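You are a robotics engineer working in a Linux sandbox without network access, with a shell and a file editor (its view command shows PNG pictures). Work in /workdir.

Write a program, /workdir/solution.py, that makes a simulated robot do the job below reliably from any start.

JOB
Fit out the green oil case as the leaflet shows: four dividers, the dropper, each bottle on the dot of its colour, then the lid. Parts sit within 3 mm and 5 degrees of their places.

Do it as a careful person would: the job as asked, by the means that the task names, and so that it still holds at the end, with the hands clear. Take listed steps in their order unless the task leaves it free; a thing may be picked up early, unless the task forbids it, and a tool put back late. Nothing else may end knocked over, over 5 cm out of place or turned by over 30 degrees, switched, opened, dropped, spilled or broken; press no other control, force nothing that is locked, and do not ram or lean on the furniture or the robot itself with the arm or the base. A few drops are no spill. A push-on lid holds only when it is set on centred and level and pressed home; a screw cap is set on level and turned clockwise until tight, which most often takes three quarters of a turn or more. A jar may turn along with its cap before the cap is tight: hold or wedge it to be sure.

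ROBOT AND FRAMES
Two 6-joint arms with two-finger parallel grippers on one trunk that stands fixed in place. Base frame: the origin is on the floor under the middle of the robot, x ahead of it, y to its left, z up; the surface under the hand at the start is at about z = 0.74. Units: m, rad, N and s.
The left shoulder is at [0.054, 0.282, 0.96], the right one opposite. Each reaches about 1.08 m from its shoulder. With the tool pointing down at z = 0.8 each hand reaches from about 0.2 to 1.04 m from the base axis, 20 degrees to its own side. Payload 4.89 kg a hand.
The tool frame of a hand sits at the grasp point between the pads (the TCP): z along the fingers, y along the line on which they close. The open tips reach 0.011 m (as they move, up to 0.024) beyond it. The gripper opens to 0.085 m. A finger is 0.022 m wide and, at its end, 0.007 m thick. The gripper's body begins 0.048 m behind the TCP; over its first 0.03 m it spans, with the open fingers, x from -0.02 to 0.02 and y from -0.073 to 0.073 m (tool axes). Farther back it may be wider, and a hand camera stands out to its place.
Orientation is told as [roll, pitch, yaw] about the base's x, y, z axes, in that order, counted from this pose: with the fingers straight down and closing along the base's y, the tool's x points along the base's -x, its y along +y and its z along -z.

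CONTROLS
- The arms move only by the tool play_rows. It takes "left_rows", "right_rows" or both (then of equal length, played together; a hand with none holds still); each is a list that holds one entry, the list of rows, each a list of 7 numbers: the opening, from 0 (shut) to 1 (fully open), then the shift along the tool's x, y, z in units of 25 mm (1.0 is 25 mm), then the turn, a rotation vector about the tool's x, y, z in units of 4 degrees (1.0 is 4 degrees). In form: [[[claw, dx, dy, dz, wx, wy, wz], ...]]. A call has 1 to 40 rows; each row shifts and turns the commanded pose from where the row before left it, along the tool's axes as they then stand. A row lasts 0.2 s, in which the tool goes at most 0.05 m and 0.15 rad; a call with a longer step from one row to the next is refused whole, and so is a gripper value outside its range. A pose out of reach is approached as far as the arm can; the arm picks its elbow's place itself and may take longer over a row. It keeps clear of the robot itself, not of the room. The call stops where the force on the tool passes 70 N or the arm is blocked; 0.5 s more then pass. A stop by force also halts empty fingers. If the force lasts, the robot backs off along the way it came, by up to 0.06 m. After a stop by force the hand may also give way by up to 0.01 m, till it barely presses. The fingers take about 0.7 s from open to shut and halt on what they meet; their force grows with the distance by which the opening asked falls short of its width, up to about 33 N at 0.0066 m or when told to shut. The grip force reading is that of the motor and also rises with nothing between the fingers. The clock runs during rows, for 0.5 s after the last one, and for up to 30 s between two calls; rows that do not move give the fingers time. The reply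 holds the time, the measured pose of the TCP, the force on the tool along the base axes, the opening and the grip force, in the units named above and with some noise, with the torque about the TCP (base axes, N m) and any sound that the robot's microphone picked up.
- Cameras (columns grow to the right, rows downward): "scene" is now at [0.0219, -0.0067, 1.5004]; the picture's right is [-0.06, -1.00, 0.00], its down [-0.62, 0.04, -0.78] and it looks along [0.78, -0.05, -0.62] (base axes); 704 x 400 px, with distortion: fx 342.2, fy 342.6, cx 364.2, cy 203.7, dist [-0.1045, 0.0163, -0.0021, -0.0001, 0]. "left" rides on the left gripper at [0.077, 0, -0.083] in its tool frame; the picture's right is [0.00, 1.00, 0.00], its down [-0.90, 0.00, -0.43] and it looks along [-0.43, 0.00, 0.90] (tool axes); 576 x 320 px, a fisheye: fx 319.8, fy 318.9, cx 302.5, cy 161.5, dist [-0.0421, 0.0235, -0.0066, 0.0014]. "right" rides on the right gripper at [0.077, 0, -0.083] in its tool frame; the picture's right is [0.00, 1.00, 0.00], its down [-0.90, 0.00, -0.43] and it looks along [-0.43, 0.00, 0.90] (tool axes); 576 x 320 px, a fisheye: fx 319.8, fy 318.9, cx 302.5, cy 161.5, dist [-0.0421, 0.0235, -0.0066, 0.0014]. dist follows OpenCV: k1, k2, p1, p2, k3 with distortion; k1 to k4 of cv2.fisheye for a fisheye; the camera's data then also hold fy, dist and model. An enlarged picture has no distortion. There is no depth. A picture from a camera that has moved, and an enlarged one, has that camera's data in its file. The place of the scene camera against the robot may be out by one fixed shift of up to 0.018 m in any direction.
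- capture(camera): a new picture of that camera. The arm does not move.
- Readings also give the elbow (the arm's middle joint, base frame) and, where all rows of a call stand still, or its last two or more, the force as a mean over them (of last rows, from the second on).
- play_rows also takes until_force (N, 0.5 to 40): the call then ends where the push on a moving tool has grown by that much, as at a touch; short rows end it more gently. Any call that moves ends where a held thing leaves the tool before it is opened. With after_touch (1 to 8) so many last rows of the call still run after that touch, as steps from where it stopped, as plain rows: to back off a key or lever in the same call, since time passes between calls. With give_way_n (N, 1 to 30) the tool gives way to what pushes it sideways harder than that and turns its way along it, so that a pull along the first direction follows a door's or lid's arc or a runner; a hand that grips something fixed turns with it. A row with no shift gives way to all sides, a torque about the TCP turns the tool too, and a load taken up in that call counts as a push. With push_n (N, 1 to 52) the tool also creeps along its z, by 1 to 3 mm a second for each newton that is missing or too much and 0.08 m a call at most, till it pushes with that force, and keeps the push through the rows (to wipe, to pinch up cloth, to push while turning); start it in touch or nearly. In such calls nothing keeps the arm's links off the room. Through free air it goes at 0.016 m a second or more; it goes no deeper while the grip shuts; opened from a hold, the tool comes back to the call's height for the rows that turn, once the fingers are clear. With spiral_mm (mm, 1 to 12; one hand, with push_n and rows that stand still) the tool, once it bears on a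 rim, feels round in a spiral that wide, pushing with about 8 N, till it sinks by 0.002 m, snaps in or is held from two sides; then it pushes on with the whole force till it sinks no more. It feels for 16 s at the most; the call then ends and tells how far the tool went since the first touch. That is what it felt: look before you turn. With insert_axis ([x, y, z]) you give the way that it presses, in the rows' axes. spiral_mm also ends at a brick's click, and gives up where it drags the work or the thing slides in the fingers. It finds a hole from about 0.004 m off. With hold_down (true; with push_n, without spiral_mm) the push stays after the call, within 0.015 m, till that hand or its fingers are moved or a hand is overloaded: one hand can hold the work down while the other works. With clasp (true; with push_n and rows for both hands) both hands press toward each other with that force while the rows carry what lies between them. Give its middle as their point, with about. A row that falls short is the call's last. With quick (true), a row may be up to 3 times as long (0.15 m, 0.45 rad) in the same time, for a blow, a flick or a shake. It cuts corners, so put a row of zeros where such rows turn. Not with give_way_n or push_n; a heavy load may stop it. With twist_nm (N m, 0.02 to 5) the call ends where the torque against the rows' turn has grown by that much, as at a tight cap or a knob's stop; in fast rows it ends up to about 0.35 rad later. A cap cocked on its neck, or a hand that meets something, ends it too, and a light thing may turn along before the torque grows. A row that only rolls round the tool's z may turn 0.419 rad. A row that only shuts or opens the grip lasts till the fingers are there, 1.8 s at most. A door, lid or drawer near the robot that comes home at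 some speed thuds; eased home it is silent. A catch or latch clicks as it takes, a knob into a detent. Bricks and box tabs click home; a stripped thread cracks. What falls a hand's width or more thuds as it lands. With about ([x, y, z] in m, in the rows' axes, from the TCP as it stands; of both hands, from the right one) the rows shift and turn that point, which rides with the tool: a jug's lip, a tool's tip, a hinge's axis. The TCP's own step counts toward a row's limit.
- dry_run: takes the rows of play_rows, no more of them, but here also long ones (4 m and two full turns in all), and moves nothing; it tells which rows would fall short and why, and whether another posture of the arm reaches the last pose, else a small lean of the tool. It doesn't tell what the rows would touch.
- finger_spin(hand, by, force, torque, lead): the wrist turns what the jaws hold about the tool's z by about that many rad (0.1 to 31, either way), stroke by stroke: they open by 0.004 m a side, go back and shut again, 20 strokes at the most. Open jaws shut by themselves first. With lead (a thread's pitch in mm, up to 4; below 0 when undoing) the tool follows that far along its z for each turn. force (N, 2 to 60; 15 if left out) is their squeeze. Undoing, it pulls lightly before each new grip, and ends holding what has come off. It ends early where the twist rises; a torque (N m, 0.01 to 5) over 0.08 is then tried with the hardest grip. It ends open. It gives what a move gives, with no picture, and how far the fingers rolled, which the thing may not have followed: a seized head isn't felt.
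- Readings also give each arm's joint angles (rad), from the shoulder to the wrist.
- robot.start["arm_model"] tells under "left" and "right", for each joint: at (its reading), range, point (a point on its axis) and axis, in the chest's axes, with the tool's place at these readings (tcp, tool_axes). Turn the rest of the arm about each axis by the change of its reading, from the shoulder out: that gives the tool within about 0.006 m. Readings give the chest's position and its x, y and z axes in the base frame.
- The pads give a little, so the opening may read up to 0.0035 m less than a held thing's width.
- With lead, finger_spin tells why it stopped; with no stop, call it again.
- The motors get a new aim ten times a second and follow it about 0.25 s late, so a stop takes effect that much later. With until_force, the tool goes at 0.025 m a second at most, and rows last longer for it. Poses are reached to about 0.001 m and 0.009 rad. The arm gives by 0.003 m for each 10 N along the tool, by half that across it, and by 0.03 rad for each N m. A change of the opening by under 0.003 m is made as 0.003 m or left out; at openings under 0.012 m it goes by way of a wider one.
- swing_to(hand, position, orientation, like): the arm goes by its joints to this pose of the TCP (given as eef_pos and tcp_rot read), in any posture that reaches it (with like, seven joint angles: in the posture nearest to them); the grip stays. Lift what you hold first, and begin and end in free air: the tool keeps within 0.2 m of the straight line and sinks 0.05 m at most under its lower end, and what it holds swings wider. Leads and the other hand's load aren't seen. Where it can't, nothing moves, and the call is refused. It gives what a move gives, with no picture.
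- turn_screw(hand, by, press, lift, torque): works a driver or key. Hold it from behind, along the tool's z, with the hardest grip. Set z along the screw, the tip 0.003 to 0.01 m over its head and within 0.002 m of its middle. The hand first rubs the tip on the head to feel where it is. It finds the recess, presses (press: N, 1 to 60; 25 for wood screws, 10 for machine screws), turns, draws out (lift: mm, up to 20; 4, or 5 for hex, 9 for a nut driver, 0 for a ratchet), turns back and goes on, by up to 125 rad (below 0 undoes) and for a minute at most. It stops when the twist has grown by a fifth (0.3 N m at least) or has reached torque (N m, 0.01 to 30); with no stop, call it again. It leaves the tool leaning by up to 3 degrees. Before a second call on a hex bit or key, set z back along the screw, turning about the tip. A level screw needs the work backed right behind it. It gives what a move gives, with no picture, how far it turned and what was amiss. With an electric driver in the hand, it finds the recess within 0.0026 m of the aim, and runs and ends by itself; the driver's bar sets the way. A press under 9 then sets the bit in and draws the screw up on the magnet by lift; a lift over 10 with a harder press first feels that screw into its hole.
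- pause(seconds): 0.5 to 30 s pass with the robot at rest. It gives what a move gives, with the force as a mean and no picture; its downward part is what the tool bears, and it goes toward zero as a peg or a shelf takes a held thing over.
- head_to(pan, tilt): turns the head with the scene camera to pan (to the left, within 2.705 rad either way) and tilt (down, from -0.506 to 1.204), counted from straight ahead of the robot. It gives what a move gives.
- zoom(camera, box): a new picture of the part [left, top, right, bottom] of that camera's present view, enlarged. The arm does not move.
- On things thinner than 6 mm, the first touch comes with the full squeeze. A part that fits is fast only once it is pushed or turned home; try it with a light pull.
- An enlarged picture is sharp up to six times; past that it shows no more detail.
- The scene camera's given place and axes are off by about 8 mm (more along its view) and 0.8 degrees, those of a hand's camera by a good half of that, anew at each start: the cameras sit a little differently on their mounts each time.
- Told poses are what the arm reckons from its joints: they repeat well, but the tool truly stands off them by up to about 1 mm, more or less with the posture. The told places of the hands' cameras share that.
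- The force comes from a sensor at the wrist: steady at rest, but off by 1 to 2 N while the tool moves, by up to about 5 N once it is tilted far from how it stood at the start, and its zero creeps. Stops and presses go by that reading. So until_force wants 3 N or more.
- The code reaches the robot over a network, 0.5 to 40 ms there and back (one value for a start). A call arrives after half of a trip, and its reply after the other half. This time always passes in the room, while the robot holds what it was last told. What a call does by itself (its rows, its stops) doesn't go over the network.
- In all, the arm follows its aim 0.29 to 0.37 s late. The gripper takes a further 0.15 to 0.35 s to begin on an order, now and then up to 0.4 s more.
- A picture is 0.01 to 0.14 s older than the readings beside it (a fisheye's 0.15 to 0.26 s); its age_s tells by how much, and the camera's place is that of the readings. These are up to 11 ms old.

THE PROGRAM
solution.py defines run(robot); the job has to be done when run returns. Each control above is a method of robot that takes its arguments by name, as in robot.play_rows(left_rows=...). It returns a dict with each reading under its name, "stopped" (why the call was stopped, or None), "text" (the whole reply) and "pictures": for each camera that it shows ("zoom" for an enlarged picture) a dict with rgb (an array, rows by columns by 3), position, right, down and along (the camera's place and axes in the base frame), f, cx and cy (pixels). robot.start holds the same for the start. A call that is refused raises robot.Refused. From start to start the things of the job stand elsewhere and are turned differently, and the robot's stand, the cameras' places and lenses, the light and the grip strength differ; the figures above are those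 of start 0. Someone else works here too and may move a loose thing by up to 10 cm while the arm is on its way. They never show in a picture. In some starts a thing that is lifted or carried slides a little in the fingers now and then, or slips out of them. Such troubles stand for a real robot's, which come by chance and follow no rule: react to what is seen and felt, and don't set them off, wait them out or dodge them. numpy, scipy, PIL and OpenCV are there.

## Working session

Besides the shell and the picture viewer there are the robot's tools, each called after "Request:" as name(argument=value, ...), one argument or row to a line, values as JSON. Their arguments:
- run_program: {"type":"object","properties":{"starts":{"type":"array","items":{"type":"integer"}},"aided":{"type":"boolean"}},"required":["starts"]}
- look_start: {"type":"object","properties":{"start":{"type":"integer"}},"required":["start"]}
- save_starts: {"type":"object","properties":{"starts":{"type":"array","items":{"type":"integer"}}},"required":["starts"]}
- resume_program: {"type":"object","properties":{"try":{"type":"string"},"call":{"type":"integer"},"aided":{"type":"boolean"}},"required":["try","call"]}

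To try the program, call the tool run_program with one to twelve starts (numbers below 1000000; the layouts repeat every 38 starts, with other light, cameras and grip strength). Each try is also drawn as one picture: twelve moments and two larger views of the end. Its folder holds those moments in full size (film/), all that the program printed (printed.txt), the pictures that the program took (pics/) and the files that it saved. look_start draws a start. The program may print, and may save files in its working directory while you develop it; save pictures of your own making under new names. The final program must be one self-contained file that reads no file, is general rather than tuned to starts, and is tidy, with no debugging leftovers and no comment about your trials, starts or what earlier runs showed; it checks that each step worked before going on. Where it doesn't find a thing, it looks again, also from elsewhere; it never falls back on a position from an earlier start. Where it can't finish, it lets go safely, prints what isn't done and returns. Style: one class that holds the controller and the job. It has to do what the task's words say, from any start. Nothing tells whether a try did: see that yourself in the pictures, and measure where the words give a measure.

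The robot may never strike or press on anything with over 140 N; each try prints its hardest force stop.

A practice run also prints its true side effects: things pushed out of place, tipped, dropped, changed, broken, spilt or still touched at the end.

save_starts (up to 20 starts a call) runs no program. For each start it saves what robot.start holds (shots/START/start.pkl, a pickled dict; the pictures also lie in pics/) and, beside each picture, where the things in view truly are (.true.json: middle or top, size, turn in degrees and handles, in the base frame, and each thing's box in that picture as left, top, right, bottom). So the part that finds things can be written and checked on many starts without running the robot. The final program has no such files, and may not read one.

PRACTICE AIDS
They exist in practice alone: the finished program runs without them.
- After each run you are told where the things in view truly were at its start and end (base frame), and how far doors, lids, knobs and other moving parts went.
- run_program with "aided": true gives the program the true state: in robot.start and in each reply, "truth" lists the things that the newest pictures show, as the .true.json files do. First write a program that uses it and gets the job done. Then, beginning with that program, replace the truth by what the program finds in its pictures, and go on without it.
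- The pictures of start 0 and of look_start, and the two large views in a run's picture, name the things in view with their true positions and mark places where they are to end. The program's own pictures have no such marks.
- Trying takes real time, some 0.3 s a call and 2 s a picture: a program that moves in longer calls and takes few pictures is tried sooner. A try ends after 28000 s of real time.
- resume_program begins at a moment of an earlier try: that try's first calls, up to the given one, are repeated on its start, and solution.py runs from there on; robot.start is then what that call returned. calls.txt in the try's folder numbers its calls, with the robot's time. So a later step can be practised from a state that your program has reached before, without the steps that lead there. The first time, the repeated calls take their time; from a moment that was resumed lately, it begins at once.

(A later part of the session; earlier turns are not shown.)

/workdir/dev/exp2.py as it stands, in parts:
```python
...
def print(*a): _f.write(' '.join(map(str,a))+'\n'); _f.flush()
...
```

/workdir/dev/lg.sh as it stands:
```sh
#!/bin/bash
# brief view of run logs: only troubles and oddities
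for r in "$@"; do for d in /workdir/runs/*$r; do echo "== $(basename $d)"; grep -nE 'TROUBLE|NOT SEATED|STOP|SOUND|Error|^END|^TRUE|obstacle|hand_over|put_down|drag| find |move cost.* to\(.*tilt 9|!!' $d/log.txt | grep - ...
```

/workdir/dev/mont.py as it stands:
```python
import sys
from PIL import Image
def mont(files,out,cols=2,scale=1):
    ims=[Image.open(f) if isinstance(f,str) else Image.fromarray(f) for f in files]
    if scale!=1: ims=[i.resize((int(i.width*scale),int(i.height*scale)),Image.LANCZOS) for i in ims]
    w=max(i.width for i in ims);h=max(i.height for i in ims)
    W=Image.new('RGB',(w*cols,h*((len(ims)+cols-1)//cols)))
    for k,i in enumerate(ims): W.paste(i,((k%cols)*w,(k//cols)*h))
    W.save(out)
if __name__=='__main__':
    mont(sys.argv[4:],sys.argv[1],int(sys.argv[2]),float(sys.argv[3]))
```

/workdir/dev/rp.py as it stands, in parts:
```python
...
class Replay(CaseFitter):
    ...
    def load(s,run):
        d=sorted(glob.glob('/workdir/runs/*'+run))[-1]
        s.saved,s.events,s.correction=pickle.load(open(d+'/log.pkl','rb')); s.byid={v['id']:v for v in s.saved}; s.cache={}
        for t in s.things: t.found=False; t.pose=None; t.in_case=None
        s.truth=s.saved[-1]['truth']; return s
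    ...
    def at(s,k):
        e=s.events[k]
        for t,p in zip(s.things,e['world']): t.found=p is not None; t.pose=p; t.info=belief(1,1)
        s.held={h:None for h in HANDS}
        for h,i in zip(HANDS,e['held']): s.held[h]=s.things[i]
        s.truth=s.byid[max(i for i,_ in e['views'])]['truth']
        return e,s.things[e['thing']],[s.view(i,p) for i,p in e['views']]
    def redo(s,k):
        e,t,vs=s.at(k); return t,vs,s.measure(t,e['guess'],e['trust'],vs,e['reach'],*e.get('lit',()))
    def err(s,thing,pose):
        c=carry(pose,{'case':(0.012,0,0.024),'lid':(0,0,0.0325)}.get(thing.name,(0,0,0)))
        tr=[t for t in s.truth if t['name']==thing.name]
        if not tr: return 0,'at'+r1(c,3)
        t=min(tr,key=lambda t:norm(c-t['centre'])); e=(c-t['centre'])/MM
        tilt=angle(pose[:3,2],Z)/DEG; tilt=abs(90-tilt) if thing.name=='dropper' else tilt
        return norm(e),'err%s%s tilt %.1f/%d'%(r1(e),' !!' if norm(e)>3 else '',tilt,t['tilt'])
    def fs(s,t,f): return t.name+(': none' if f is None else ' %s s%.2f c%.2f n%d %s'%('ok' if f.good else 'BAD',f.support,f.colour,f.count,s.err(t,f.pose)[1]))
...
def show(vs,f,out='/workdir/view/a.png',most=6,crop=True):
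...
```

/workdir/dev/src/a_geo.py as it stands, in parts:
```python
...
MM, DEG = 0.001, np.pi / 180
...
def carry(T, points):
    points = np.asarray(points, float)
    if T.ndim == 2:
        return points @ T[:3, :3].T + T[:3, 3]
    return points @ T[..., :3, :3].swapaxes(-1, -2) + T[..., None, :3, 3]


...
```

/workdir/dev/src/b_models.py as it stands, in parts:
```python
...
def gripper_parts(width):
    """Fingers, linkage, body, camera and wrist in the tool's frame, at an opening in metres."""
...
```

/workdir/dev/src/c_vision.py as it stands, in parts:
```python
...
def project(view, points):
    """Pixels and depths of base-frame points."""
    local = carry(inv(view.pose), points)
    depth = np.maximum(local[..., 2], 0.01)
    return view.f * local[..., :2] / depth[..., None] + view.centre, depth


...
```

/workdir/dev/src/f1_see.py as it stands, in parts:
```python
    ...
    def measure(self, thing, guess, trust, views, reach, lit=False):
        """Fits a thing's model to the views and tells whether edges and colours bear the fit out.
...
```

```bash
cd /workdir; N=40 dev/lg.sh 017_start38 017_start48 017_start40 017_start45 017_start42
```

```text
== 017_start38
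124:   move cost 334 to(0.624 0.243 0.749) tilt 94
129:   STOP stopped in row 3 (right hand): the held thing left the tool; the commanded pose is now the measured one
130:   TROUBLE 182 the dropper slipped out of the fingers
133:  [182 t340 cpu65] find dropper
141: [190 t353 cpu70] obstacle dropper 
299:   move cost 127 to(0.624 0.243 0.753) tilt 90
317:   held #425 s0.80 c0.93 n435 slip (2.5 -1.4 -0.6) (0.5 1.0 -1.9) at(0.619 0.042 0.855) err(-0.5 3.1 -0.4) !! tilt 2.2/2
321:   check #427 pink bottle SEATED s0.74 c0.85 n213 off (0.0 -0.6 -0.4) 0.5deg at(0.618 0.042 0.776) err(-0.0 3.9 -0.2) !! tilt 0.6/0
367:   TROUBLE 492 the lid came to a stop -5 mm above its seat
376:END 507 927.7 []
377:TRUE pa0.5 pa1.0 da0.5 da0.5 dr0.9 te1.0 bl0.7 pu0.7 or0.4 ye0.7 gr1.2 wh1.3 pi1.3 re0.7 li0.0
== 017_start48
108:   TROUBLE 148 the dark divider is not where it was
333:   check #422 lid NOT SEATED s0.84 c0.95 n396 off (-0.8 0.8 -2.1) 0.5deg at(0.615 -0.012 0.800) err(0.6 -1.1 -1.9) tilt 0.6/0 dyaw 0.2
337:  [447 t775 cpu104] find lid
354:END 476 827.9 []
355:TRUE pa0.5 pa0.7 da0.4 da0.7 dr1.0 te1.3 bl0.5 pu0.7 or1.8 ye0.9 gr1.5 wh0.5 pi0.8 re1.1 li0.0
== 017_start40
34:   STOP stopped in row 6 (left hand): the held thing left the tool; the commanded pose is now the measured one
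35:   TROUBLE 58 the case slipped out of the fingers
37: [58 t128 cpu49] find case
337:   TROUBLE 435 the lid came to a stop -5 mm above its seat
340:   held #413 s0.85 c0.99 n380 slip (0.2 0.2 -2.9) (-0.1 0.3 -0.3) at(0.588 0.008 0.885) err(2.3 -0.2 -2.2) !! tilt 0.6/0 dyaw 0.5
343:   TROUBLE 445 the lid came to a stop -5 mm above its seat
346:   held #415 s0.84 c0.99 n369 slip (0.4 -0.1 -3.0) (-0.0 0.1 -1.3) at(0.586 0.008 0.885) err(2.5 -1.1 -2.8) !! tilt 0.1/0 dyaw -0.0
351:END 459 825.7 []
352:TRUE pa0.3 pa1.1 da1.0 da1.3 dr1.4 te1.2 bl1.2 pu0.3 or0.5 ye0.7 gr1.8 wh0.7 pi0.5 re0.6 li0.0
== 017_start45
33:   TROUBLE 61 the fingers did not get hold of the case
112:   TROUBLE 156 the dark divider came to a stop 35 mm above its seat
118:   TROUBLE 166 the dark divider came to a stop 35 mm above its seat
124:   TROUBLE 174 the dark divider came to a stop 36 mm above its seat
125:[174 t324 cpu63] put_down left
151: [206 t378 cpu68] obstacle dark divider 
164:   TROUBLE 219 the lid slipped out of the fingers
315:   move cost 121 to(0.588 -0.216 0.753) tilt 90
374:[498 t892 cpu114] find lid
401:   held #473 s0.26 c0.96 n248 slip (0.0 0.0 0.0) (-0.0 0.0 -0.0) at(0.634 -0.001 0.881) err(5.3 -7.4 0.4) !! tilt 0.3/21 dyaw 0.1
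406:END 536 966.9 []
407:TRUE pa0.3 pa0.6 da0.4 da0.8 dr0.6 te1.2 bl1.2 pu1.0 or0.9 ye0.7 gr0.6 wh1.0 pi1.6 re0.4 li1.0
== 017_start42
34:   STOP stopped in row 6 (right hand): the held thing left the tool; the commanded pose is now the measured one
35:   TROUBLE 60 the case slipped out of the fingers
37: [60 t132 cpu47] find case
72:   TROUBLE 106 the pale divider came to a stop 31 mm above its seat
80:   TROUBLE 118 the pale divider came to a stop 30 mm above its seat
88:   TROUBLE 129 the pale divider came to a stop 33 mm above its seat
89:[129 t244 cpu59] put_down left
106:   TROUBLE 154 the pale divider slipped out of the fingers
109:  [154 t287 cpu61] find pale divider
231:   STOP stopped in row 5 (right hand): the held thing left the tool; the commanded pose is now the measured one
232:   TROUBLE 322 the blue bottle slipped out of the fingers
235:  [322 t593 cpu87] find blue bottle
245:   STOP stopped in row 6 (right hand): the held thing left the tool; the commanded pose is now the measured one
246:   TROUBLE 337 the blue bottle slipped out of the fingers
249:  [337 t624 cpu92] find blue bottle
353:   check #453 white bottle NOT SEATED s0.64 c0.92 n300 off (1.4 -1.8 0.2) 0.4deg at(0.596 0.030 0.776) err(-2.4 1.0 0.3) tilt 0.5/0
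421:END 569 1029.1 []
422:TRUE pa0.7 pa0.0 da0.4 da0.2 dr0.7 te0.9 bl0.5 pu0.2 or0.7 ye0.4 gr0.3 wh0.4 pi0.4 re0.7 li1.0
```

View /workdir/runs/017_start38/film.png

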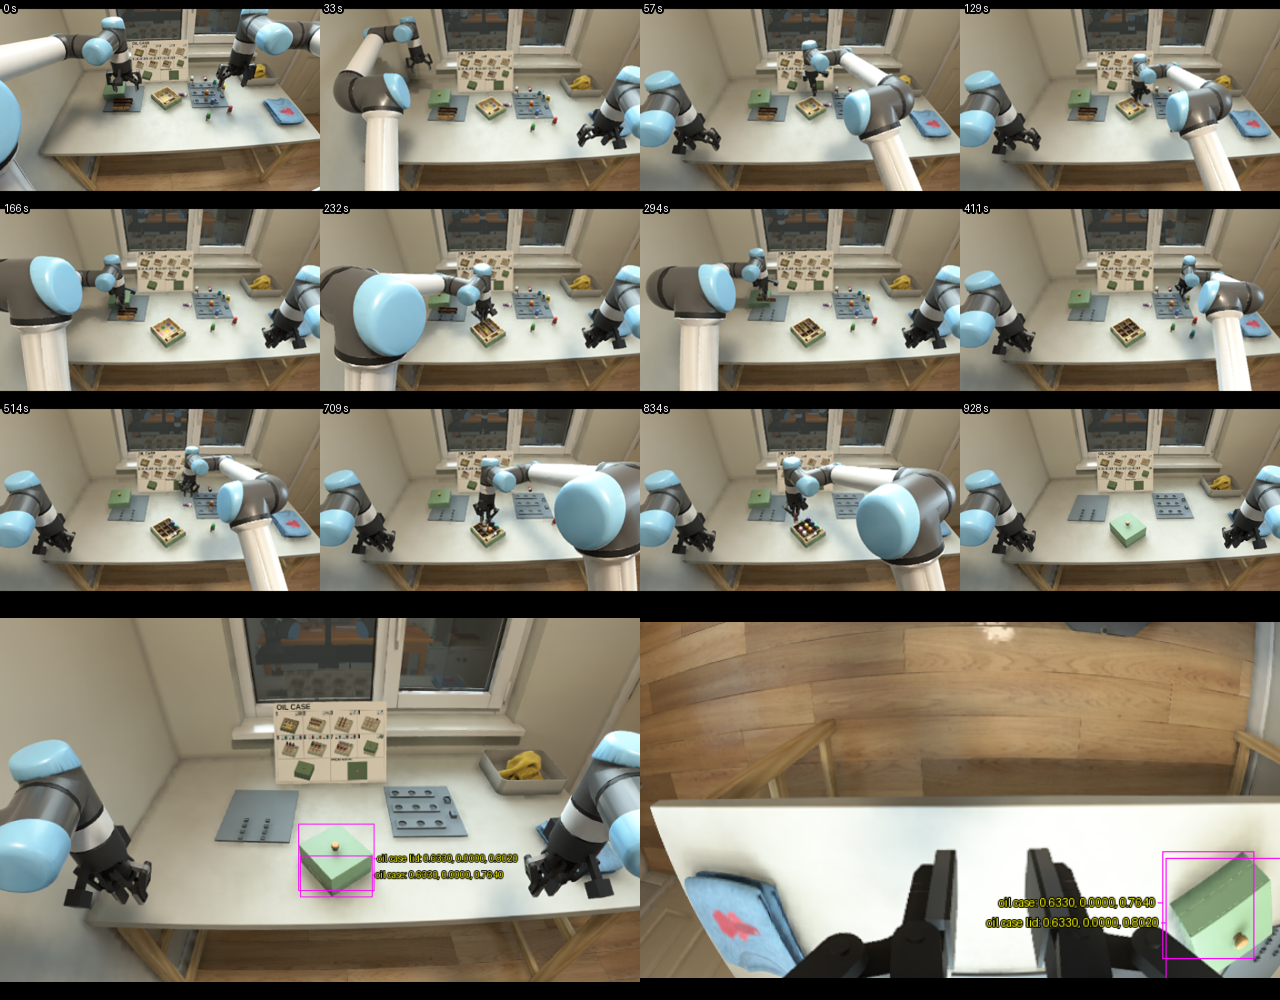

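```bash
cd /workdir/runs; sed -n '98,172p' 017_start45/log.txt | cut -c1-150; echo; sed -n '372,405p' 017_start45/log.txt | cut -c1-150
```

```text
   track rack #227 ok s0.69 c1.00 n350 at(0.829 0.311 0.741)
   track dark divider #228 ok s0.87 c0.99 n371 at(0.790 0.311 0.762) err(2.0 0.5 -0.8) tilt 1.0/0 dyaw 0.3
   track lid #229 ok s0.95 c1.00 n130 at(0.887 0.308 0.779) err(1.8 0.4 -1.1) tilt 0.2/0 dyaw 0.2
 [140 t273 cpu62] plan dark divider
   move cost 86 seat
 [140 t273 cpu62] take dark divider 
   way left cost 77+30 open 13 lean -0 w 3 q (2 43 85 -0 0 -86)
   track dark divider #230 ok s0.92 c1.00 n226 at(0.763 0.313 0.762) err(1.9 0.9 -1.1) tilt 0.3/0 dyaw 0.2
   align (-0.3 0.2 0.0) (0.2 -0.2 -0.1) x1 (-0.3 0.1 0.1) (0.2 -0.2 -0.1)
 [148 t288 cpu62] seat left 
   track case #231 ok s0.81 c1.00 n746 at(0.635 -0.002 0.764) err(1.9 0.2 0.0) tilt 0.2/0 dyaw -0.5
   held #233 s0.72 c0.98 n554 slip (0.7 -1.2 -2.1) (-0.3 0.1 -0.2) at(0.628 -0.003 0.843) err(-0.0 -0.4 1.4) tilt 0.5/0 dyaw -0.1
   align (0.4 -0.3 0.0) (-0.1 0.0 -0.1) x1 (0.4 -0.3 0.1) (-0.1 0.0 -0.1)
   touch 34.7 (-0.5 0.2 0.1)
   TROUBLE 156 the dark divider came to a stop 35 mm above its seat
 [156 t302 cpu62] seat left 
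   track case #234 ok s0.81 c1.00 n732 at(0.635 -0.002 0.764) err(1.8 0.5 -0.0) tilt 0.2/0 dyaw -0.6
   held #236 s0.69 c0.98 n551 slip (1.1 -0.1 -1.0) (-0.1 0.6 -0.0) at(0.628 -0.003 0.842) err(-1.2 -0.3 1.9) tilt 0.4/0 dyaw 0.4
   align (-1.3 -0.4 0.0) (0.0 0.1 0.2) x3 (-0.1 -0.3 0.4) (0.0 -0.4 -0.3)
   touch 34.7 (-0.5 0.2 -0.7)
   TROUBLE 166 the dark divider came to a stop 35 mm above its seat
 [166 t314 cpu63] seat left 
   track case #237 ok s0.80 c1.00 n733 at(0.635 -0.001 0.764) err(1.9 -0.2 -0.0) tilt 0.2/0 dyaw 0.4
   held #239 s0.69 c0.98 n532 slip (-0.2 0.2 -0.8) (-0.0 -2.3 -0.1) at(0.629 -0.003 0.842) err(-0.6 -0.2 1.8) tilt 2.3/3 dyaw 0.5
   align (0.4 -0.2 0.0) (0.3 -0.1 0.2) x1 (0.3 -0.2 0.1) (0.3 -0.1 0.2)
   touch 35.7 (-0.4 0.0 0.2)
   TROUBLE 174 the dark divider came to a stop 36 mm above its seat
[174 t324 cpu63] put_down left
 [174 t324 cpu64] leave left 
   touch 1.1 (-0.1 0.1 -0.3)
[178 t335 cpu64] install dark divider
 [178 t335 cpu64] inspect dark divider
   search dark divider #240 ok s0.83 c1.00 n458 at(0.590 0.290 0.755) err(1.7 0.1 0.1) tilt 0.4/0 dyaw 0.2
   track rack #245 ok s0.72 c1.00 n92 at(0.829 0.309 0.740)
 [182 t341 cpu65] plan dark divider
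   move cost 40 seat
 [182 t341 cpu65] take dark divider 
   way left cost 0+60 open 21 lean -0 w 3 q (1 27 116 0 -0 1)
   track dark divider #246 ok s0.92 c1.00 n184 at(0.590 0.290 0.755) err(1.6 0.2 -0.0) tilt 0.2/0 dyaw 0.3
   align (0.4 -0.9 0.0) (0.1 0.1 0.2) x2 (0.2 0.3 1.0) (0.1 0.1 0.2)
 [191 t356 cpu65] seat left 
   track case #247 ok s0.81 c1.00 n740 at(0.635 -0.001 0.764) err(1.8 0.1 -0.0) tilt 0.2/0 dyaw 0.5
   held #249 s0.71 c1.00 n417 slip (0.6 1.6 1.4) (-0.3 0.3 -0.1) at(0.630 -0.002 0.840) err(2.1 -0.3 -1.1) tilt 0.3/0 dyaw -0.2
   align (0.1 -0.0 0.0) (0.2 -0.1 -0.2) x1 (0.1 -0.0 0.1) (0.2 -0.1 -0.2)
   touch -1.6 (-0.4 -0.4 0.0)
   track case #250 ok s0.79 c0.99 n1445 at(0.634 -0.001 0.764) err(2.3 0.2 -0.0) tilt 0.2/0 dyaw 0.3
   check #251 dark divider SEATED s0.82 c0.92 n317 off (0.0 -0.1 -0.1) 0.4deg at(0.629 -0.003 0.761) err(1.6 0.2 -0.1) tilt 0.4/0 dyaw -0.1
[202 t372 cpu66] install dark divider
 [202 t372 cpu66] inspect dark divider
   search dark divider #252 ok s0.87 c0.99 n511 at(0.790 0.311 0.762) err(2.2 0.5 -0.7) tilt 0.3/0 dyaw 0.3
   track rack #256 ok s0.70 c1.00 n374 at(0.829 0.310 0.740)
   track lid #257 ok s0.96 c1.00 n146 at(0.887 0.308 0.779) err(2.2 0.2 -1.1) tilt 0.2/0 dyaw 0.2
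 [206 t378 cpu68] plan dark divider
 [206 t378 cpu68] obstacle dark divider 
  [206 t378 cpu68] plan dark divider lid
 [206 t378 cpu68] inspect lid
   search lid #259 ok s0.87 c0.98 n405 at(0.887 0.309 0.779) err(2.1 0.5 -0.8) tilt 0.0/0 dyaw 0.3
   track leaflet #266 ok s0.84 c1.00 n81 at(0.985 0.011 0.740)
   track rack #267 ok s0.66 c1.00 n397 at(0.830 0.311 0.740)
   track dark divider #268 ok s0.90 c0.99 n435 at(0.790 0.312 0.762) err(2.0 0.7 -0.7) tilt 1.5/0 dyaw 0.2
   move cost 40 to(1.128 0.396 0.740) tilt 0
 [210 t386 cpu70] take lid 
   way left cost 12+30 open 40 lean -0 w 22 q (3 51 92 -45 -3 3)
   track lid #269 ok s0.86 c0.97 n143 at(0.887 0.309 0.779) err(2.2 0.7 -0.9) tilt 0.1/0 dyaw 0.4
   align (-0.2 0.4 0.0) (0.0 -0.1 0.1) x0 (-0.2 0.4 0.0) (0.0 -0.1 0.1)
 [217 t400 cpu70] leave left 
   TROUBLE 219 the lid slipped out of the fingers
[219 t406 cpu70] install dark divider
 [219 t406 cpu70] inspect dark divider
   search dark divider #272 ok s0.88 c0.97 n501 at(0.790 0.312 0.763) err(2.0 0.5 0.1) tilt 0.4/0 dyaw 0.2
   track rack #276 ok s0.70 c1.00 n422 at(0.830 0.311 0.740)
 [223 t413 cpu72] plan dark divider
   move cost 16 seat
 [223 t413 cpu72] take dark divider 
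   way left cost 7+30 open 21 lean -0 w 3 q (2 46 80 -0 0 -86)

   track case #435 ok s0.71 c0.88 n947 at(0.632 -0.002 0.764) err(-0.3 -0.5 -0.1) tilt 0.1/0 dyaw 0.2
   check #436 red bottle SEATED s0.66 c0.89 n234 off (0.2 -1.1 -0.2) 0.1deg at(0.662 0.054 0.776) err(-0.7 0.6 -0.2) tilt 0.0/0
[498 t892 cpu114] find lid
   search lid #437 ok s0.85 c0.99 n478 at(1.078 0.396 0.773) err(2.1 0.6 0.7) tilt 0.1/0 dyaw 0.5
[503 t904 cpu115] audit  left
   track case #446 ok s0.83 c0.98 n1039 at(0.634 -0.001 0.764) err(2.1 0.1 0.0) tilt 0.1/0 dyaw 0.1
   check #447 dropper SEATED s0.84 c0.99 n193 off (0.1 -0.9 0.0) 0.3deg at(0.580 -0.020 0.786) err(1.7 0.2 -0.0) tilt 0.3/1
   check #448 teal bottle SEATED s0.72 c0.89 n305 off (-0.3 -0.9 -0.0) 0.7deg at(0.625 -0.046 0.776) err(2.3 0.3 -0.0) tilt 0.7/0
   check #449 blue bottle SEATED s0.71 c0.89 n294 off (0.2 0.3 -0.0) 0.7deg at(0.659 -0.035 0.776) err(2.0 0.4 0.0) tilt 0.8/0
   check #450 purple bottle SEATED s0.69 c0.93 n210 off (0.0 -0.5 -0.1) 0.4deg at(0.693 -0.021 0.776) err(1.7 0.5 -0.0) tilt 0.5/0
   check #451 orange bottle SEATED s0.69 c0.87 n366 off (1.4 0.3 -0.1) 0.2deg at(0.610 -0.010 0.776) err(2.3 0.1 -0.1) tilt 0.3/0
   check #452 yellow bottle SEATED s0.68 c0.76 n371 off (-0.0 -0.0 -0.0) 0.6deg at(0.645 0.003 0.776) err(1.4 0.3 -0.0) tilt 0.7/0
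   check #453 green bottle SEATED s0.66 c0.80 n273 off (0.5 -0.8 -0.1) 0.9deg at(0.678 0.016 0.776) err(1.4 0.2 -0.0) tilt 1.0/0
   check #454 white bottle SEATED s0.65 c0.97 n398 off (0.2 -1.1 -0.1) 0.3deg at(0.597 0.029 0.776) err(2.2 0.4 -0.2) tilt 0.2/0
   check #455 pink bottle SEATED s0.65 c0.93 n384 off (-0.7 0.7 -0.1) 0.4deg at(0.632 0.040 0.776) err(1.5 0.4 -0.1) tilt 0.5/0
   check #456 red bottle SEATED s0.70 c0.91 n284 off (1.0 -0.6 -0.1) 1.0deg at(0.664 0.053 0.776) err(1.3 0.4 -0.1) tilt 1.1/0
[508 t913 cpu117] install lid
 [508 t913 cpu117] inspect lid
   search lid #466 ok s0.82 c0.99 n456 at(1.078 0.396 0.773) err(2.3 1.3 0.6) tilt 0.0/0 dyaw 0.4
   track leaflet #468 ok s0.84 c1.00 n46 at(0.984 0.011 0.740)
   track rack #469 ok s0.83 c1.00 n99 at(0.831 0.311 0.740)
 [512 t922 cpu118] plan lid
   move cost 31 seat
 [512 t922 cpu118] take lid 
   way left cost 13+30 open 40 lean 27 w 22 q (2 77 35 -42 19 -20)
   track lid #470 ok s0.85 c0.94 n162 at(1.077 0.396 0.772) err(1.3 1.0 0.1) tilt 0.1/0 dyaw 0.3
   align (0.2 -1.5 0.0) (0.1 0.0 -0.2) x2 (0.4 0.6 0.2) (0.1 0.0 -0.2)
 [521 t938 cpu119] seat left 
   track case #471 ok s0.64 c0.99 n438 at(0.634 -0.000 0.764) err(1.9 0.6 -0.0) tilt 0.1/0 dyaw 0.4
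   held #473 s0.26 c0.96 n248 slip (0.0 0.0 0.0) (-0.0 0.0 -0.0) at(0.634 -0.001 0.881) err(5.3 -7.4 0.4) !! tilt 0.3/21 dyaw 0.1
   align (0.4 -0.4 0.0) (0.1 -0.1 0.2) x1 (0.5 -0.5 -0.4) (0.1 -0.1 0.2)
   touch 2.4 (-0.9 0.5 4.9)
 [531 t957 cpu120] audit  left
   check #477 lid SEATED s0.81 c0.96 n472 off (-0.4 -0.0 -0.1) 0.5deg at(0.634 -0.000 0.802) err(1.5 0.6 -0.1) tilt 0.3/0 dyaw 0.2
```

```bash
cd /workdir/runs; sed -n '56,132p' 017_start42/log.txt | cut -c1-150; echo; sed -n '322,350p' 017_start40/log.txt | cut -c1-150;  echo; sed -n '322,353p' 017_start48/log.txt | cut -c1-150
```

```text
   search pale divider #187 ok s0.89 c1.00 n557 at(0.758 0.272 0.763) err(-1.1 -0.6 -0.2) tilt 0.5/0 dyaw -0.3
   track rack #190 ok s0.63 c1.00 n311 at(0.877 0.269 0.740)
   track pale divider #191 ok s0.88 c0.98 n540 at(0.785 0.272 0.762) err(-1.1 -0.3 -0.6) tilt 0.2/0 dyaw -0.3
   track dark divider #192 ok s0.86 c0.99 n562 at(0.812 0.271 0.763) err(-1.1 -1.0 -0.5) tilt 0.4/0 dyaw -0.5
   track dark divider #193 ok s0.84 c0.98 n557 at(0.839 0.270 0.762) err(-1.1 -0.7 -0.5) tilt 0.5/0 dyaw -0.4
 [89 t188 cpu55] plan pale divider
   move cost 42 seat
 [89 t188 cpu55] take pale divider 
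   way left cost 32+30 open 13 lean -0 w 3 q (-1 43 85 -0 0 -90)
   track pale divider #194 ok s0.85 c1.00 n251 at(0.758 0.272 0.763) err(-1.0 -0.8 -0.3) tilt 0.4/0 dyaw -0.4
   align (0.6 0.2 0.0) (0.2 0.1 -0.3) x2 (0.1 0.2 0.3) (0.2 -0.2 0.2)
 [98 t206 cpu56] seat left 
   track case #195 ok s0.83 c0.98 n812 at(0.632 -0.001 0.764) err(-0.6 -0.4 -0.0) tilt 0.1/0 dyaw 0.5
   held #197 s0.78 c1.00 n345 slip (2.1 -0.4 -1.4) (0.9 2.3 0.0) at(0.650 -0.016 0.842) err(-2.4 -0.9 1.4) tilt 2.2/0 dyaw -0.3
   align (0.5 0.0 0.0) (-0.1 -0.2 0.2) x1 (0.5 0.0 0.0) (-0.1 -0.2 0.2)
   touch 30.6 (-0.3 1.1 0.2)
   TROUBLE 106 the pale divider came to a stop 31 mm above its seat
 [106 t218 cpu56] seat left 
   track case #198 ok s0.85 c0.98 n778 at(0.633 -0.001 0.764) err(-0.5 -0.4 -0.1) tilt 0.1/0 dyaw 0.5
   held #200 s0.79 c1.00 n307 slip (-0.5 -0.3 -0.9) (-0.0 -7.4 -0.1) at(0.651 -0.015 0.842) err(-2.5 -1.1 0.9) tilt 7.6/10 dyaw -0.3
   track case #201 ok s0.85 c0.98 n783 at(0.633 -0.001 0.764) err(-0.5 -0.2 -0.1) tilt 0.1/0 dyaw 0.5
   held #203 s0.80 c0.99 n311 slip (-0.0 0.1 -0.0) (-0.0 -0.9 -0.0) at(0.652 -0.015 0.842) err(-2.3 -1.1 1.6) tilt 0.6/2 dyaw -0.5
   align (0.3 0.3 0.0) (-0.4 0.1 0.1) x2 (0.2 0.2 0.0) (0.2 0.0 0.1)
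   touch 30.0 (0.5 0.3 -0.4)
   TROUBLE 118 the pale divider came to a stop 30 mm above its seat
 [118 t232 cpu57] seat left 
   track case #204 ok s0.86 c0.98 n776 at(0.634 -0.001 0.764) err(-0.5 -0.0 -0.1) tilt 0.2/0 dyaw 0.5
   held #206 s0.80 c1.00 n308 slip (-2.3 -0.1 1.7) (-0.2 -7.8 -0.1) at(0.655 -0.015 0.840) err(-1.3 -0.2 -1.3) tilt 7.7/9 dyaw 0.2
   track case #207 ok s0.83 c1.00 n734 at(0.634 -0.001 0.764) err(-0.6 0.0 -0.1) tilt 0.2/0 dyaw 0.5
   held #209 s0.81 c0.99 n309 slip (-0.0 0.0 -0.5) (0.1 -0.7 -0.1) at(0.654 -0.015 0.842) err(-1.4 -0.2 -0.4) tilt 0.5/1 dyaw 0.2
   align (0.5 0.5 0.0) (0.1 0.2 -0.3) x1 (0.5 0.5 0.1) (0.1 0.2 -0.3)
   touch 33.1 (-0.3 -0.5 1.3)
   TROUBLE 129 the pale divider came to a stop 33 mm above its seat
[129 t244 cpu59] put_down left
 [129 t244 cpu59] leave left 
   touch -0.6 (-1.0 0.3 2.5)
[133 t255 cpu59] install pale divider
 [133 t255 cpu59] inspect pale divider
   search pale divider #210 ok s0.82 c0.99 n473 at(0.632 0.288 0.755) err(-0.7 -0.3 0.1) tilt 0.9/0 dyaw 0.3
   track rack #213 ok s0.62 c1.00 n77 at(0.876 0.269 0.740)
 [137 t261 cpu60] plan pale divider
   move cost 16 seat
 [137 t261 cpu60] take pale divider 
   way left cost 4+30 open 21 lean 15 w 3 q (-0 36 95 15 1 -1)
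   track pale divider #214 ok s0.91 c1.00 n209 at(0.632 0.288 0.755) err(-1.0 -0.3 -0.1) tilt 0.5/0 dyaw 0.5
   align (-0.3 0.1 0.0) (-0.1 -0.1 -0.4) x2 (-0.2 0.1 0.0) (-0.1 0.4 0.1)
 [146 t276 cpu60] seat left 
   track case #215 ok s0.83 c0.97 n706 at(0.635 -0.001 0.764) err(-0.3 0.3 -0.1) tilt 0.2/0 dyaw -0.5
   held #217 s0.81 c1.00 n302 slip (-0.4 -0.0 0.2) (0.6 0.4 0.1) at(0.653 -0.015 0.840) err(-0.6 -0.5 -0.7) tilt 0.7/0 dyaw -0.4
   align (1.1 0.3 0.0) (0.0 0.3 0.1) x2 (-0.0 0.1 -0.2) (0.0 -0.1 0.1)
   TROUBLE 154 the pale divider slipped out of the fingers
[154 t287 cpu61] install pale divider
 [154 t287 cpu61] inspect pale divider
  [154 t287 cpu61] find pale divider
   search pale divider #221 ok s0.59 c0.53 n103 at(0.709 -0.007 0.770) err(56.1 8.5 9.1) !! tilt 19.1/0 dyaw 86.2
   search pale divider #229 ok s0.85 c1.00 n419 at(0.651 -0.020 0.759) err(-1.8 -4.9 -1.6) !! tilt 13.2/0 dyaw 0.2
   track case #235 ok s0.79 c0.97 n1291 at(0.635 -0.001 0.764) err(-0.5 -0.2 0.1) tilt 0.2/0 dyaw -0.3
   search pale divider #239 ok s0.87 c1.00 n356 at(0.652 -0.015 0.760) err(-0.7 -0.4 -1.2) tilt 0.6/0 dyaw -0.5
   track case #243 ok s0.83 c0.97 n1586 at(0.634 -0.001 0.764) err(-0.6 -0.2 0.2) tilt 0.1/0 dyaw -0.4
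 [166 t310 cpu67] plan pale divider
   move cost 20 seat
 [166 t310 cpu67] take pale divider 
   way right cost 10+30 open 21 lean -15 w 3 q (24 41 97 -15 -0 3)
   track pale divider #244 ok s0.93 c1.00 n183 at(0.653 -0.014 0.761) err(-0.3 0.6 -0.3) tilt 0.7/0 dyaw -0.6
   align (-0.9 2.0 0.0) (0.2 -0.1 0.1) x2 (0.2 0.2 0.2) (-0.3 -0.1 0.1)
 [176 t333 cpu67] seat right 
   track case #245 ok s0.79 c0.96 n825 at(0.635 0.000 0.764) err(-0.3 0.4 0.2) tilt 0.1/0 dyaw -0.4
   held #247 s0.79 c1.00 n318 slip (-0.2 0.1 -0.1) (0.4 0.3 0.1) at(0.653 -0.015 0.841) err(-0.5 -0.3 -0.7) tilt 0.5/0 dyaw -0.8
   align (-0.2 0.1 0.0) (-0.1 -0.2 0.2) x1 (-0.2 0.1 0.1) (-0.0 -0.1 0.2)
   touch -0.8 (-1.1 -0.7 0.2)
   track case #248 ok s0.81 c0.96 n1665 at(0.635 0.000 0.764) err(-0.2 0.3 0.2) tilt 0.1/0 dyaw -0.3
   check #249 pale divider SEATED s0.88 c0.96 n366 off (0.1 -0.2 0.0) 0.5deg at(0.653 -0.014 0.761) err(-1.0 0.1 0.2) tilt 0.4/0 dyaw -0.1
[187 t346 cpu68] install pale divider
 [187 t346 cpu68] inspect pale divider
   search pale divider #253 ok s0.88 c0.99 n520 at(0.785 0.272 0.762) err(-0.9 -0.2 -1.4) tilt 0.2/0 dyaw -0.4
   track rack #256 ok s0.68 c1.00 n307 at(0.877 0.270 0.739)
   track dark divider #257 ok s0.86 c0.99 n368 at(0.812 0.271 0.762) err(-1.0 -0.9 -0.6) tilt 0.3/0 dyaw -0.4

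[415 t748 cpu101] install lid
 [415 t748 cpu101] inspect lid
   search lid #401 ok s0.77 c1.00 n486 at(0.907 0.439 0.780) err(1.1 -1.0 0.8) tilt 4.1/4 dyaw -0.2
   track rack #408 ok s0.58 c1.00 n278 at(0.815 0.378 0.740)
 [419 t757 cpu103] plan lid
   move cost 12 seat
 [419 t757 cpu103] take lid 
   way left cost 4+30 open 40 lean -0 w 22 q (11 62 42 4 -1 2)
   track lid #409 ok s0.83 c0.99 n201 at(0.907 0.439 0.779) err(0.8 -0.7 0.4) tilt 4.2/4 dyaw -0.2
   align (-0.4 -0.2 0.0) (0.0 -0.2 -0.1) x0 (-0.4 -0.2 0.0) (0.0 -0.2 -0.1)
 [426 t771 cpu103] seat left 
   track case #410 ok s0.77 c0.96 n445 at(0.588 0.008 0.764) err(0.2 -0.7 0.1) tilt 0.1/0 dyaw -0.1
   held #411 s0.85 c0.98 n382 slip (-1.0 0.2 1.4) (0.2 -0.3 -0.2) at(0.589 0.008 0.880) err(0.8 -0.3 -1.6) tilt 0.4/1 dyaw 0.2
   align (-0.4 -0.3 0.0) (0.1 -0.3 -0.2) x1 (-0.4 -0.3 0.0) (0.1 -0.3 -0.2)
   touch -0.9 (-0.7 -0.2 1.3)
   TROUBLE 435 the lid came to a stop -5 mm above its seat
 [435 t787 cpu104] seat left 
   track case #412 ok s0.76 c0.94 n471 at(0.587 0.009 0.764) err(0.4 -0.4 0.1) tilt 0.0/0 dyaw -0.2
   held #413 s0.85 c0.99 n380 slip (0.2 0.2 -2.9) (-0.1 0.3 -0.3) at(0.588 0.008 0.885) err(2.3 -0.2 -2.2) !! tilt 0.6/0 dyaw 0.5
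   align (0.8 -0.2 0.0) (0.0 0.2 0.5) x2 (0.0 -0.2 0.3) (0.1 -0.2 -0.4)
   touch -1.9 (0.3 -0.2 -0.1)
   TROUBLE 445 the lid came to a stop -5 mm above its seat
 [445 t802 cpu105] seat left 
   track case #414 ok s0.75 c0.92 n438 at(0.586 0.008 0.764) err(0.4 -0.5 0.0) tilt 0.0/0 dyaw -0.3
   held #415 s0.84 c0.99 n369 slip (0.4 -0.1 -3.0) (-0.0 0.1 -1.3) at(0.586 0.008 0.885) err(2.5 -1.1 -2.8) !! tilt 0.1/0 dyaw -0.0
   align (-0.2 -0.5 0.0) (0.2 0.0 -0.1) x0 (-0.2 -0.5 0.0) (0.2 0.0 -0.1)
   touch -2.3 (-0.7 -1.7 0.8)
 [454 t816 cpu105] audit  left
   check #417 lid SEATED s0.78 c1.00 n419 off (-0.6 -0.2 -0.6) 0.7deg at(0.587 0.009 0.801) err(1.2 -0.2 -0.6) tilt 0.6/0 dyaw -0.5

   move cost 15 seat
 [419 t727 cpu101] take lid 
   way left cost 3+30 open 40 lean -0 w 22 q (3 61 44 3 -3 23)
   track lid #418 ok s0.89 c0.97 n206 at(0.901 0.313 0.779) err(-1.0 -0.4 0.2) tilt 4.0/4 dyaw -0.3
   align (0.3 1.2 0.0) (0.1 0.1 0.1) x2 (0.1 -0.9 0.3) (0.1 0.1 0.1)
 [428 t743 cpu101] seat left 
   track case #419 ok s0.74 c0.98 n484 at(0.614 -0.011 0.764) err(-0.1 0.0 0.2) tilt 0.1/0 dyaw 0.3
   held #420 s0.89 c0.91 n375 slip (-0.3 -0.4 -0.0) (-0.3 -0.1 0.1) at(0.615 -0.012 0.884) err(-0.2 -0.4 -0.2) tilt 0.4/0 dyaw -0.6
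   align (1.2 -0.3 0.0) (0.1 0.2 0.1) x2 (-0.5 -0.3 0.6) (-0.4 -0.3 0.1)
   touch -0.9 (0.7 0.5 -1.4)
 [439 t762 cpu102] audit  left
   check #422 lid NOT SEATED s0.84 c0.95 n396 off (-0.8 0.8 -2.1) 0.5deg at(0.615 -0.012 0.800) err(0.6 -1.1 -1.9) tilt 0.6/0 dyaw 0.2
[443 t769 cpu103] install lid
 [443 t769 cpu103] inspect lid
   search lid #427 ok s0.54 c0.83 n396 at(0.608 -0.016 0.807) err(-6.2 -5.2 4.8) !! tilt 8.0/0 dyaw -89.8
  [447 t775 cpu104] find lid
   search lid #429 ok s0.83 c0.98 n416 at(0.615 -0.012 0.797) err(0.7 -1.0 -4.8) !! tilt 0.9/0 dyaw 0.3
   search lid #435 ok s0.84 c0.97 n428 at(0.614 -0.012 0.801) err(0.3 -0.9 -1.5) tilt 0.6/0 dyaw 0.4
   track case #440 ok s0.77 c1.00 n75 at(0.615 -0.012 0.764) err(0.6 -1.1 0.2) tilt 0.1/0 dyaw 0.6
 [455 t791 cpu107] plan lid
   move cost 14 seat
 [455 t791 cpu107] take lid 
   way left cost 7+30 open 40 lean -0 w 22 q (-27 38 84 1 -0 -0)
   track lid #441 ok s0.79 c0.94 n230 at(0.614 -0.012 0.800) err(0.5 -1.0 -1.5) tilt 0.6/0 dyaw 0.3
   align (0.2 -0.1 0.0) (0.0 -0.1 0.2) x0 (0.2 -0.1 0.0) (0.0 -0.1 0.2)
 [462 t804 cpu108] seat left 
   track case #442 ok s0.74 c0.98 n476 at(0.614 -0.011 0.764) err(-0.1 -0.4 0.2) tilt 0.1/0 dyaw 0.3
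   held #443 s0.89 c0.93 n395 slip (-0.4 -0.3 -0.9) (0.2 -0.3 -0.0) at(0.615 -0.013 0.883) err(0.2 -1.0 -1.1) tilt 0.5/1 dyaw -0.2
   align (0.3 -0.2 0.0) (-0.1 -0.2 0.0) x0 (0.3 -0.2 0.0) (-0.1 -0.2 0.0)
   touch -1.1 (1.0 -0.4 0.3)
 [471 t818 cpu108] audit  left
   check #445 lid SEATED s0.84 c0.94 n396 off (-0.5 0.7 -1.9) 0.5deg at(0.614 -0.012 0.800) err(0.4 -1.3 -1.7) tilt 0.6/0 dyaw 0.2
```

```bash
cd /workdir/dev; cat > hv.py <<'EOF'
"""hv.py RUN k... : shows full views of fits, and each view's own fit"""
from rp import *
s=Replay().load(sys.argv[1]); ims=[]
for k in map(int,sys.argv[2:]):
    t,vs,f=s.redo(k); e=s.events[k]; print(k,e['by'],'guess',s.err(t,e['guess'])[1],'|',s.fs(t,f))
    for v,m in zip(vs,f.marks):
        g=s.measure(t,e['guess'],e['trust'],[v],e['reach']); print('    ',v.camera,s.fs(t,g))
        ims+=[cv2.resize(i,(640,640)) for i in show([v],SimpleNamespace(marks=[m]),None)]
mont(ims,'/workdir/view/a.png',min(len(ims),2 if len(ims)<5 else 3))
EOF
python3 hv.py 017_start45 233 473
```

```text
233 measure_held guess err(1.4 -0.7 -0.7) tilt 0.2/0 | dark divider ok s0.72 c0.98 n554 err(-0.0 -0.4 1.4) tilt 0.5/0
     left dark divider ok s0.77 c1.00 n131 err(2.5 0.1 -1.0) tilt 1.3/0
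     scene dark divider ok s0.72 c1.00 n299 err(1.5 -0.2 -0.2) tilt 0.8/0
473 measure_held guess err(4.1 -4.7 -7.4) !! tilt 24.3/21 | lid BAD s0.26 c0.96 n248 err(6.3 -1.3 -7.4) !! tilt 26.7/21
     left lid BAD s0.37 c0.95 n56 err(5.3 -6.1 -6.2) !! tilt 27.2/21
     scene lid BAD s0.39 c0.94 n212 err(7.4 1.5 -4.1) !! tilt 16.9/21
```

View /workdir/view/a.png

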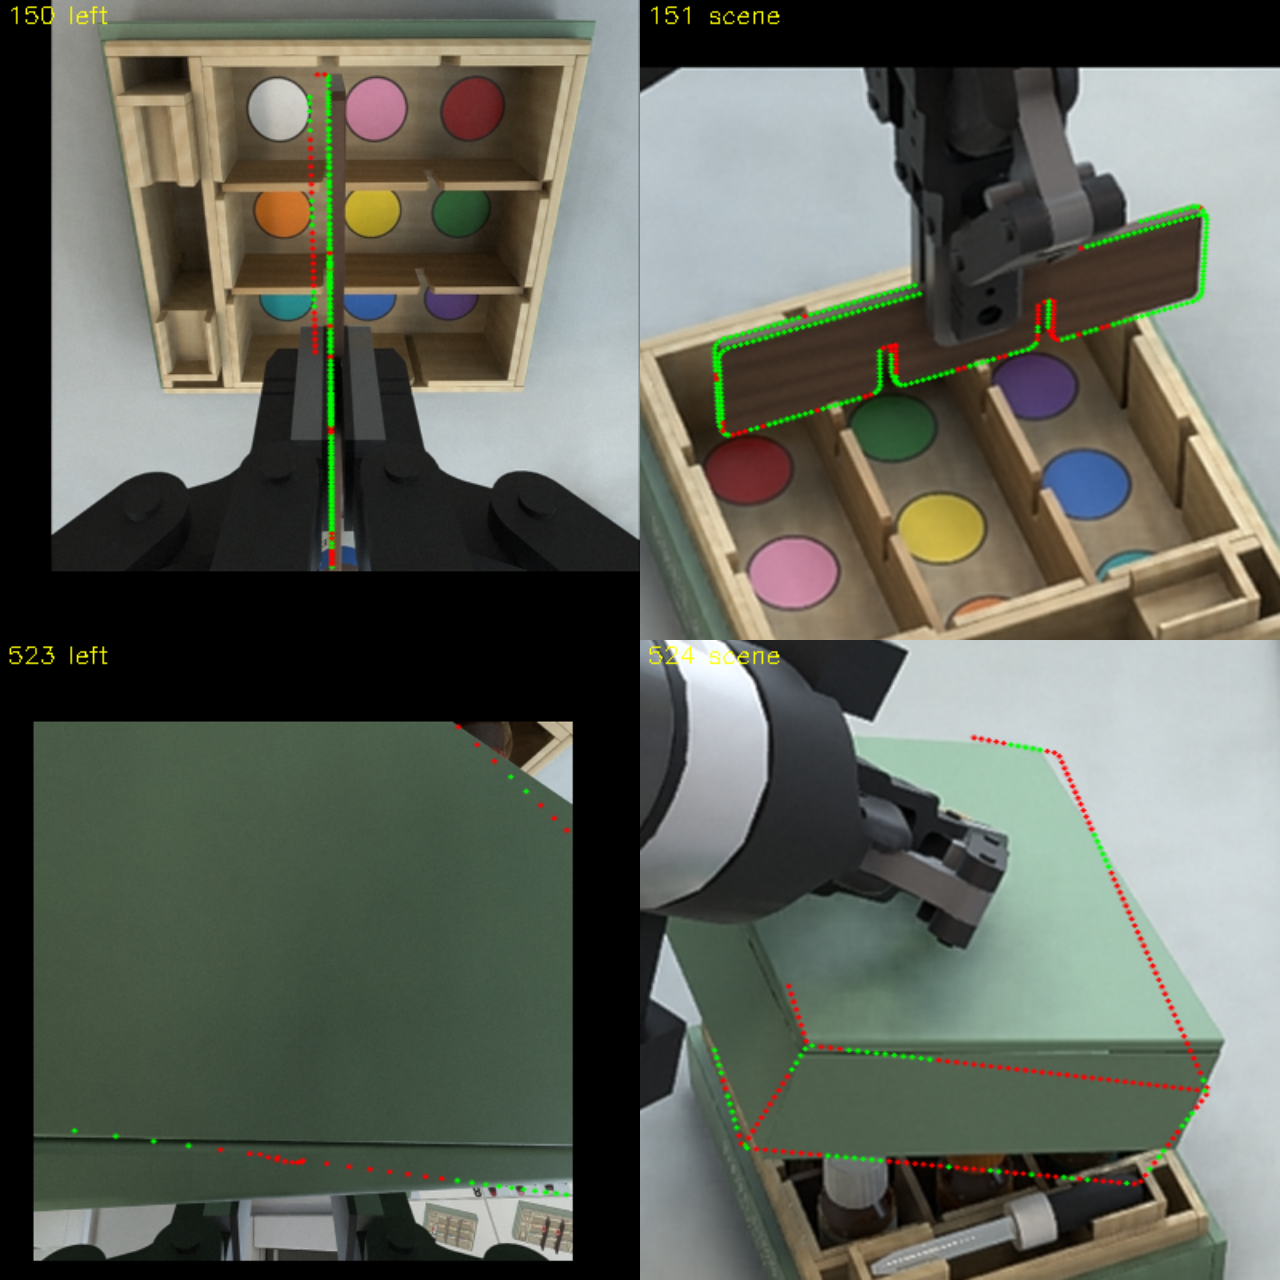

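```bash
cd /workdir/dev; python3 - <<'EOF'
from rp import *
s=Replay().load('017_start45'); ims=[]
ks=[k for k,e in enumerate(s.events) if e['by']=='track' and len(e['views'])==1 and s.byid[e['views'][0][0]]['camera']!='scene' and not e['held'] and e['name']!='case']
for k in ks[:12:2]:
    e,t,vs=s.at(k); v=vs[0]; p=s.byid[v.id]; h=v.camera; w=p['widths'][h]
    P=carry(p['tools'][h],np.vstack([gripper_parts(w)[3],gripper_parts(w)[6]])*MM); px=project(v,P)[0]
    c=px[[0,1,2,3,8,9,10,11]].mean(0); r=110+w*2500; kk=300/r
    im=cv2.warpAffine(v.rgb,np.array([[kk,0,300-kk*c[0]],[0,kk,200-kk*c[1]]]),(600,600),flags=cv2.INTER_CUBIC)
    im=(255*(im/255.)**0.7).astype(np.uint8)
    for q in px: cv2.circle(im,tuple(np.round((q-c)*kk+(300,200)).astype(int).tolist()),2,(255,0,0),-1)
    cv2.putText(im,'%s %.1f'%(h,w/MM),(4,14),0,0.5,(255,255,0),1); ims.append(im)
mont(ims,'/workdir/view/a.png',3)
EOF
```

```text
(no output)
```

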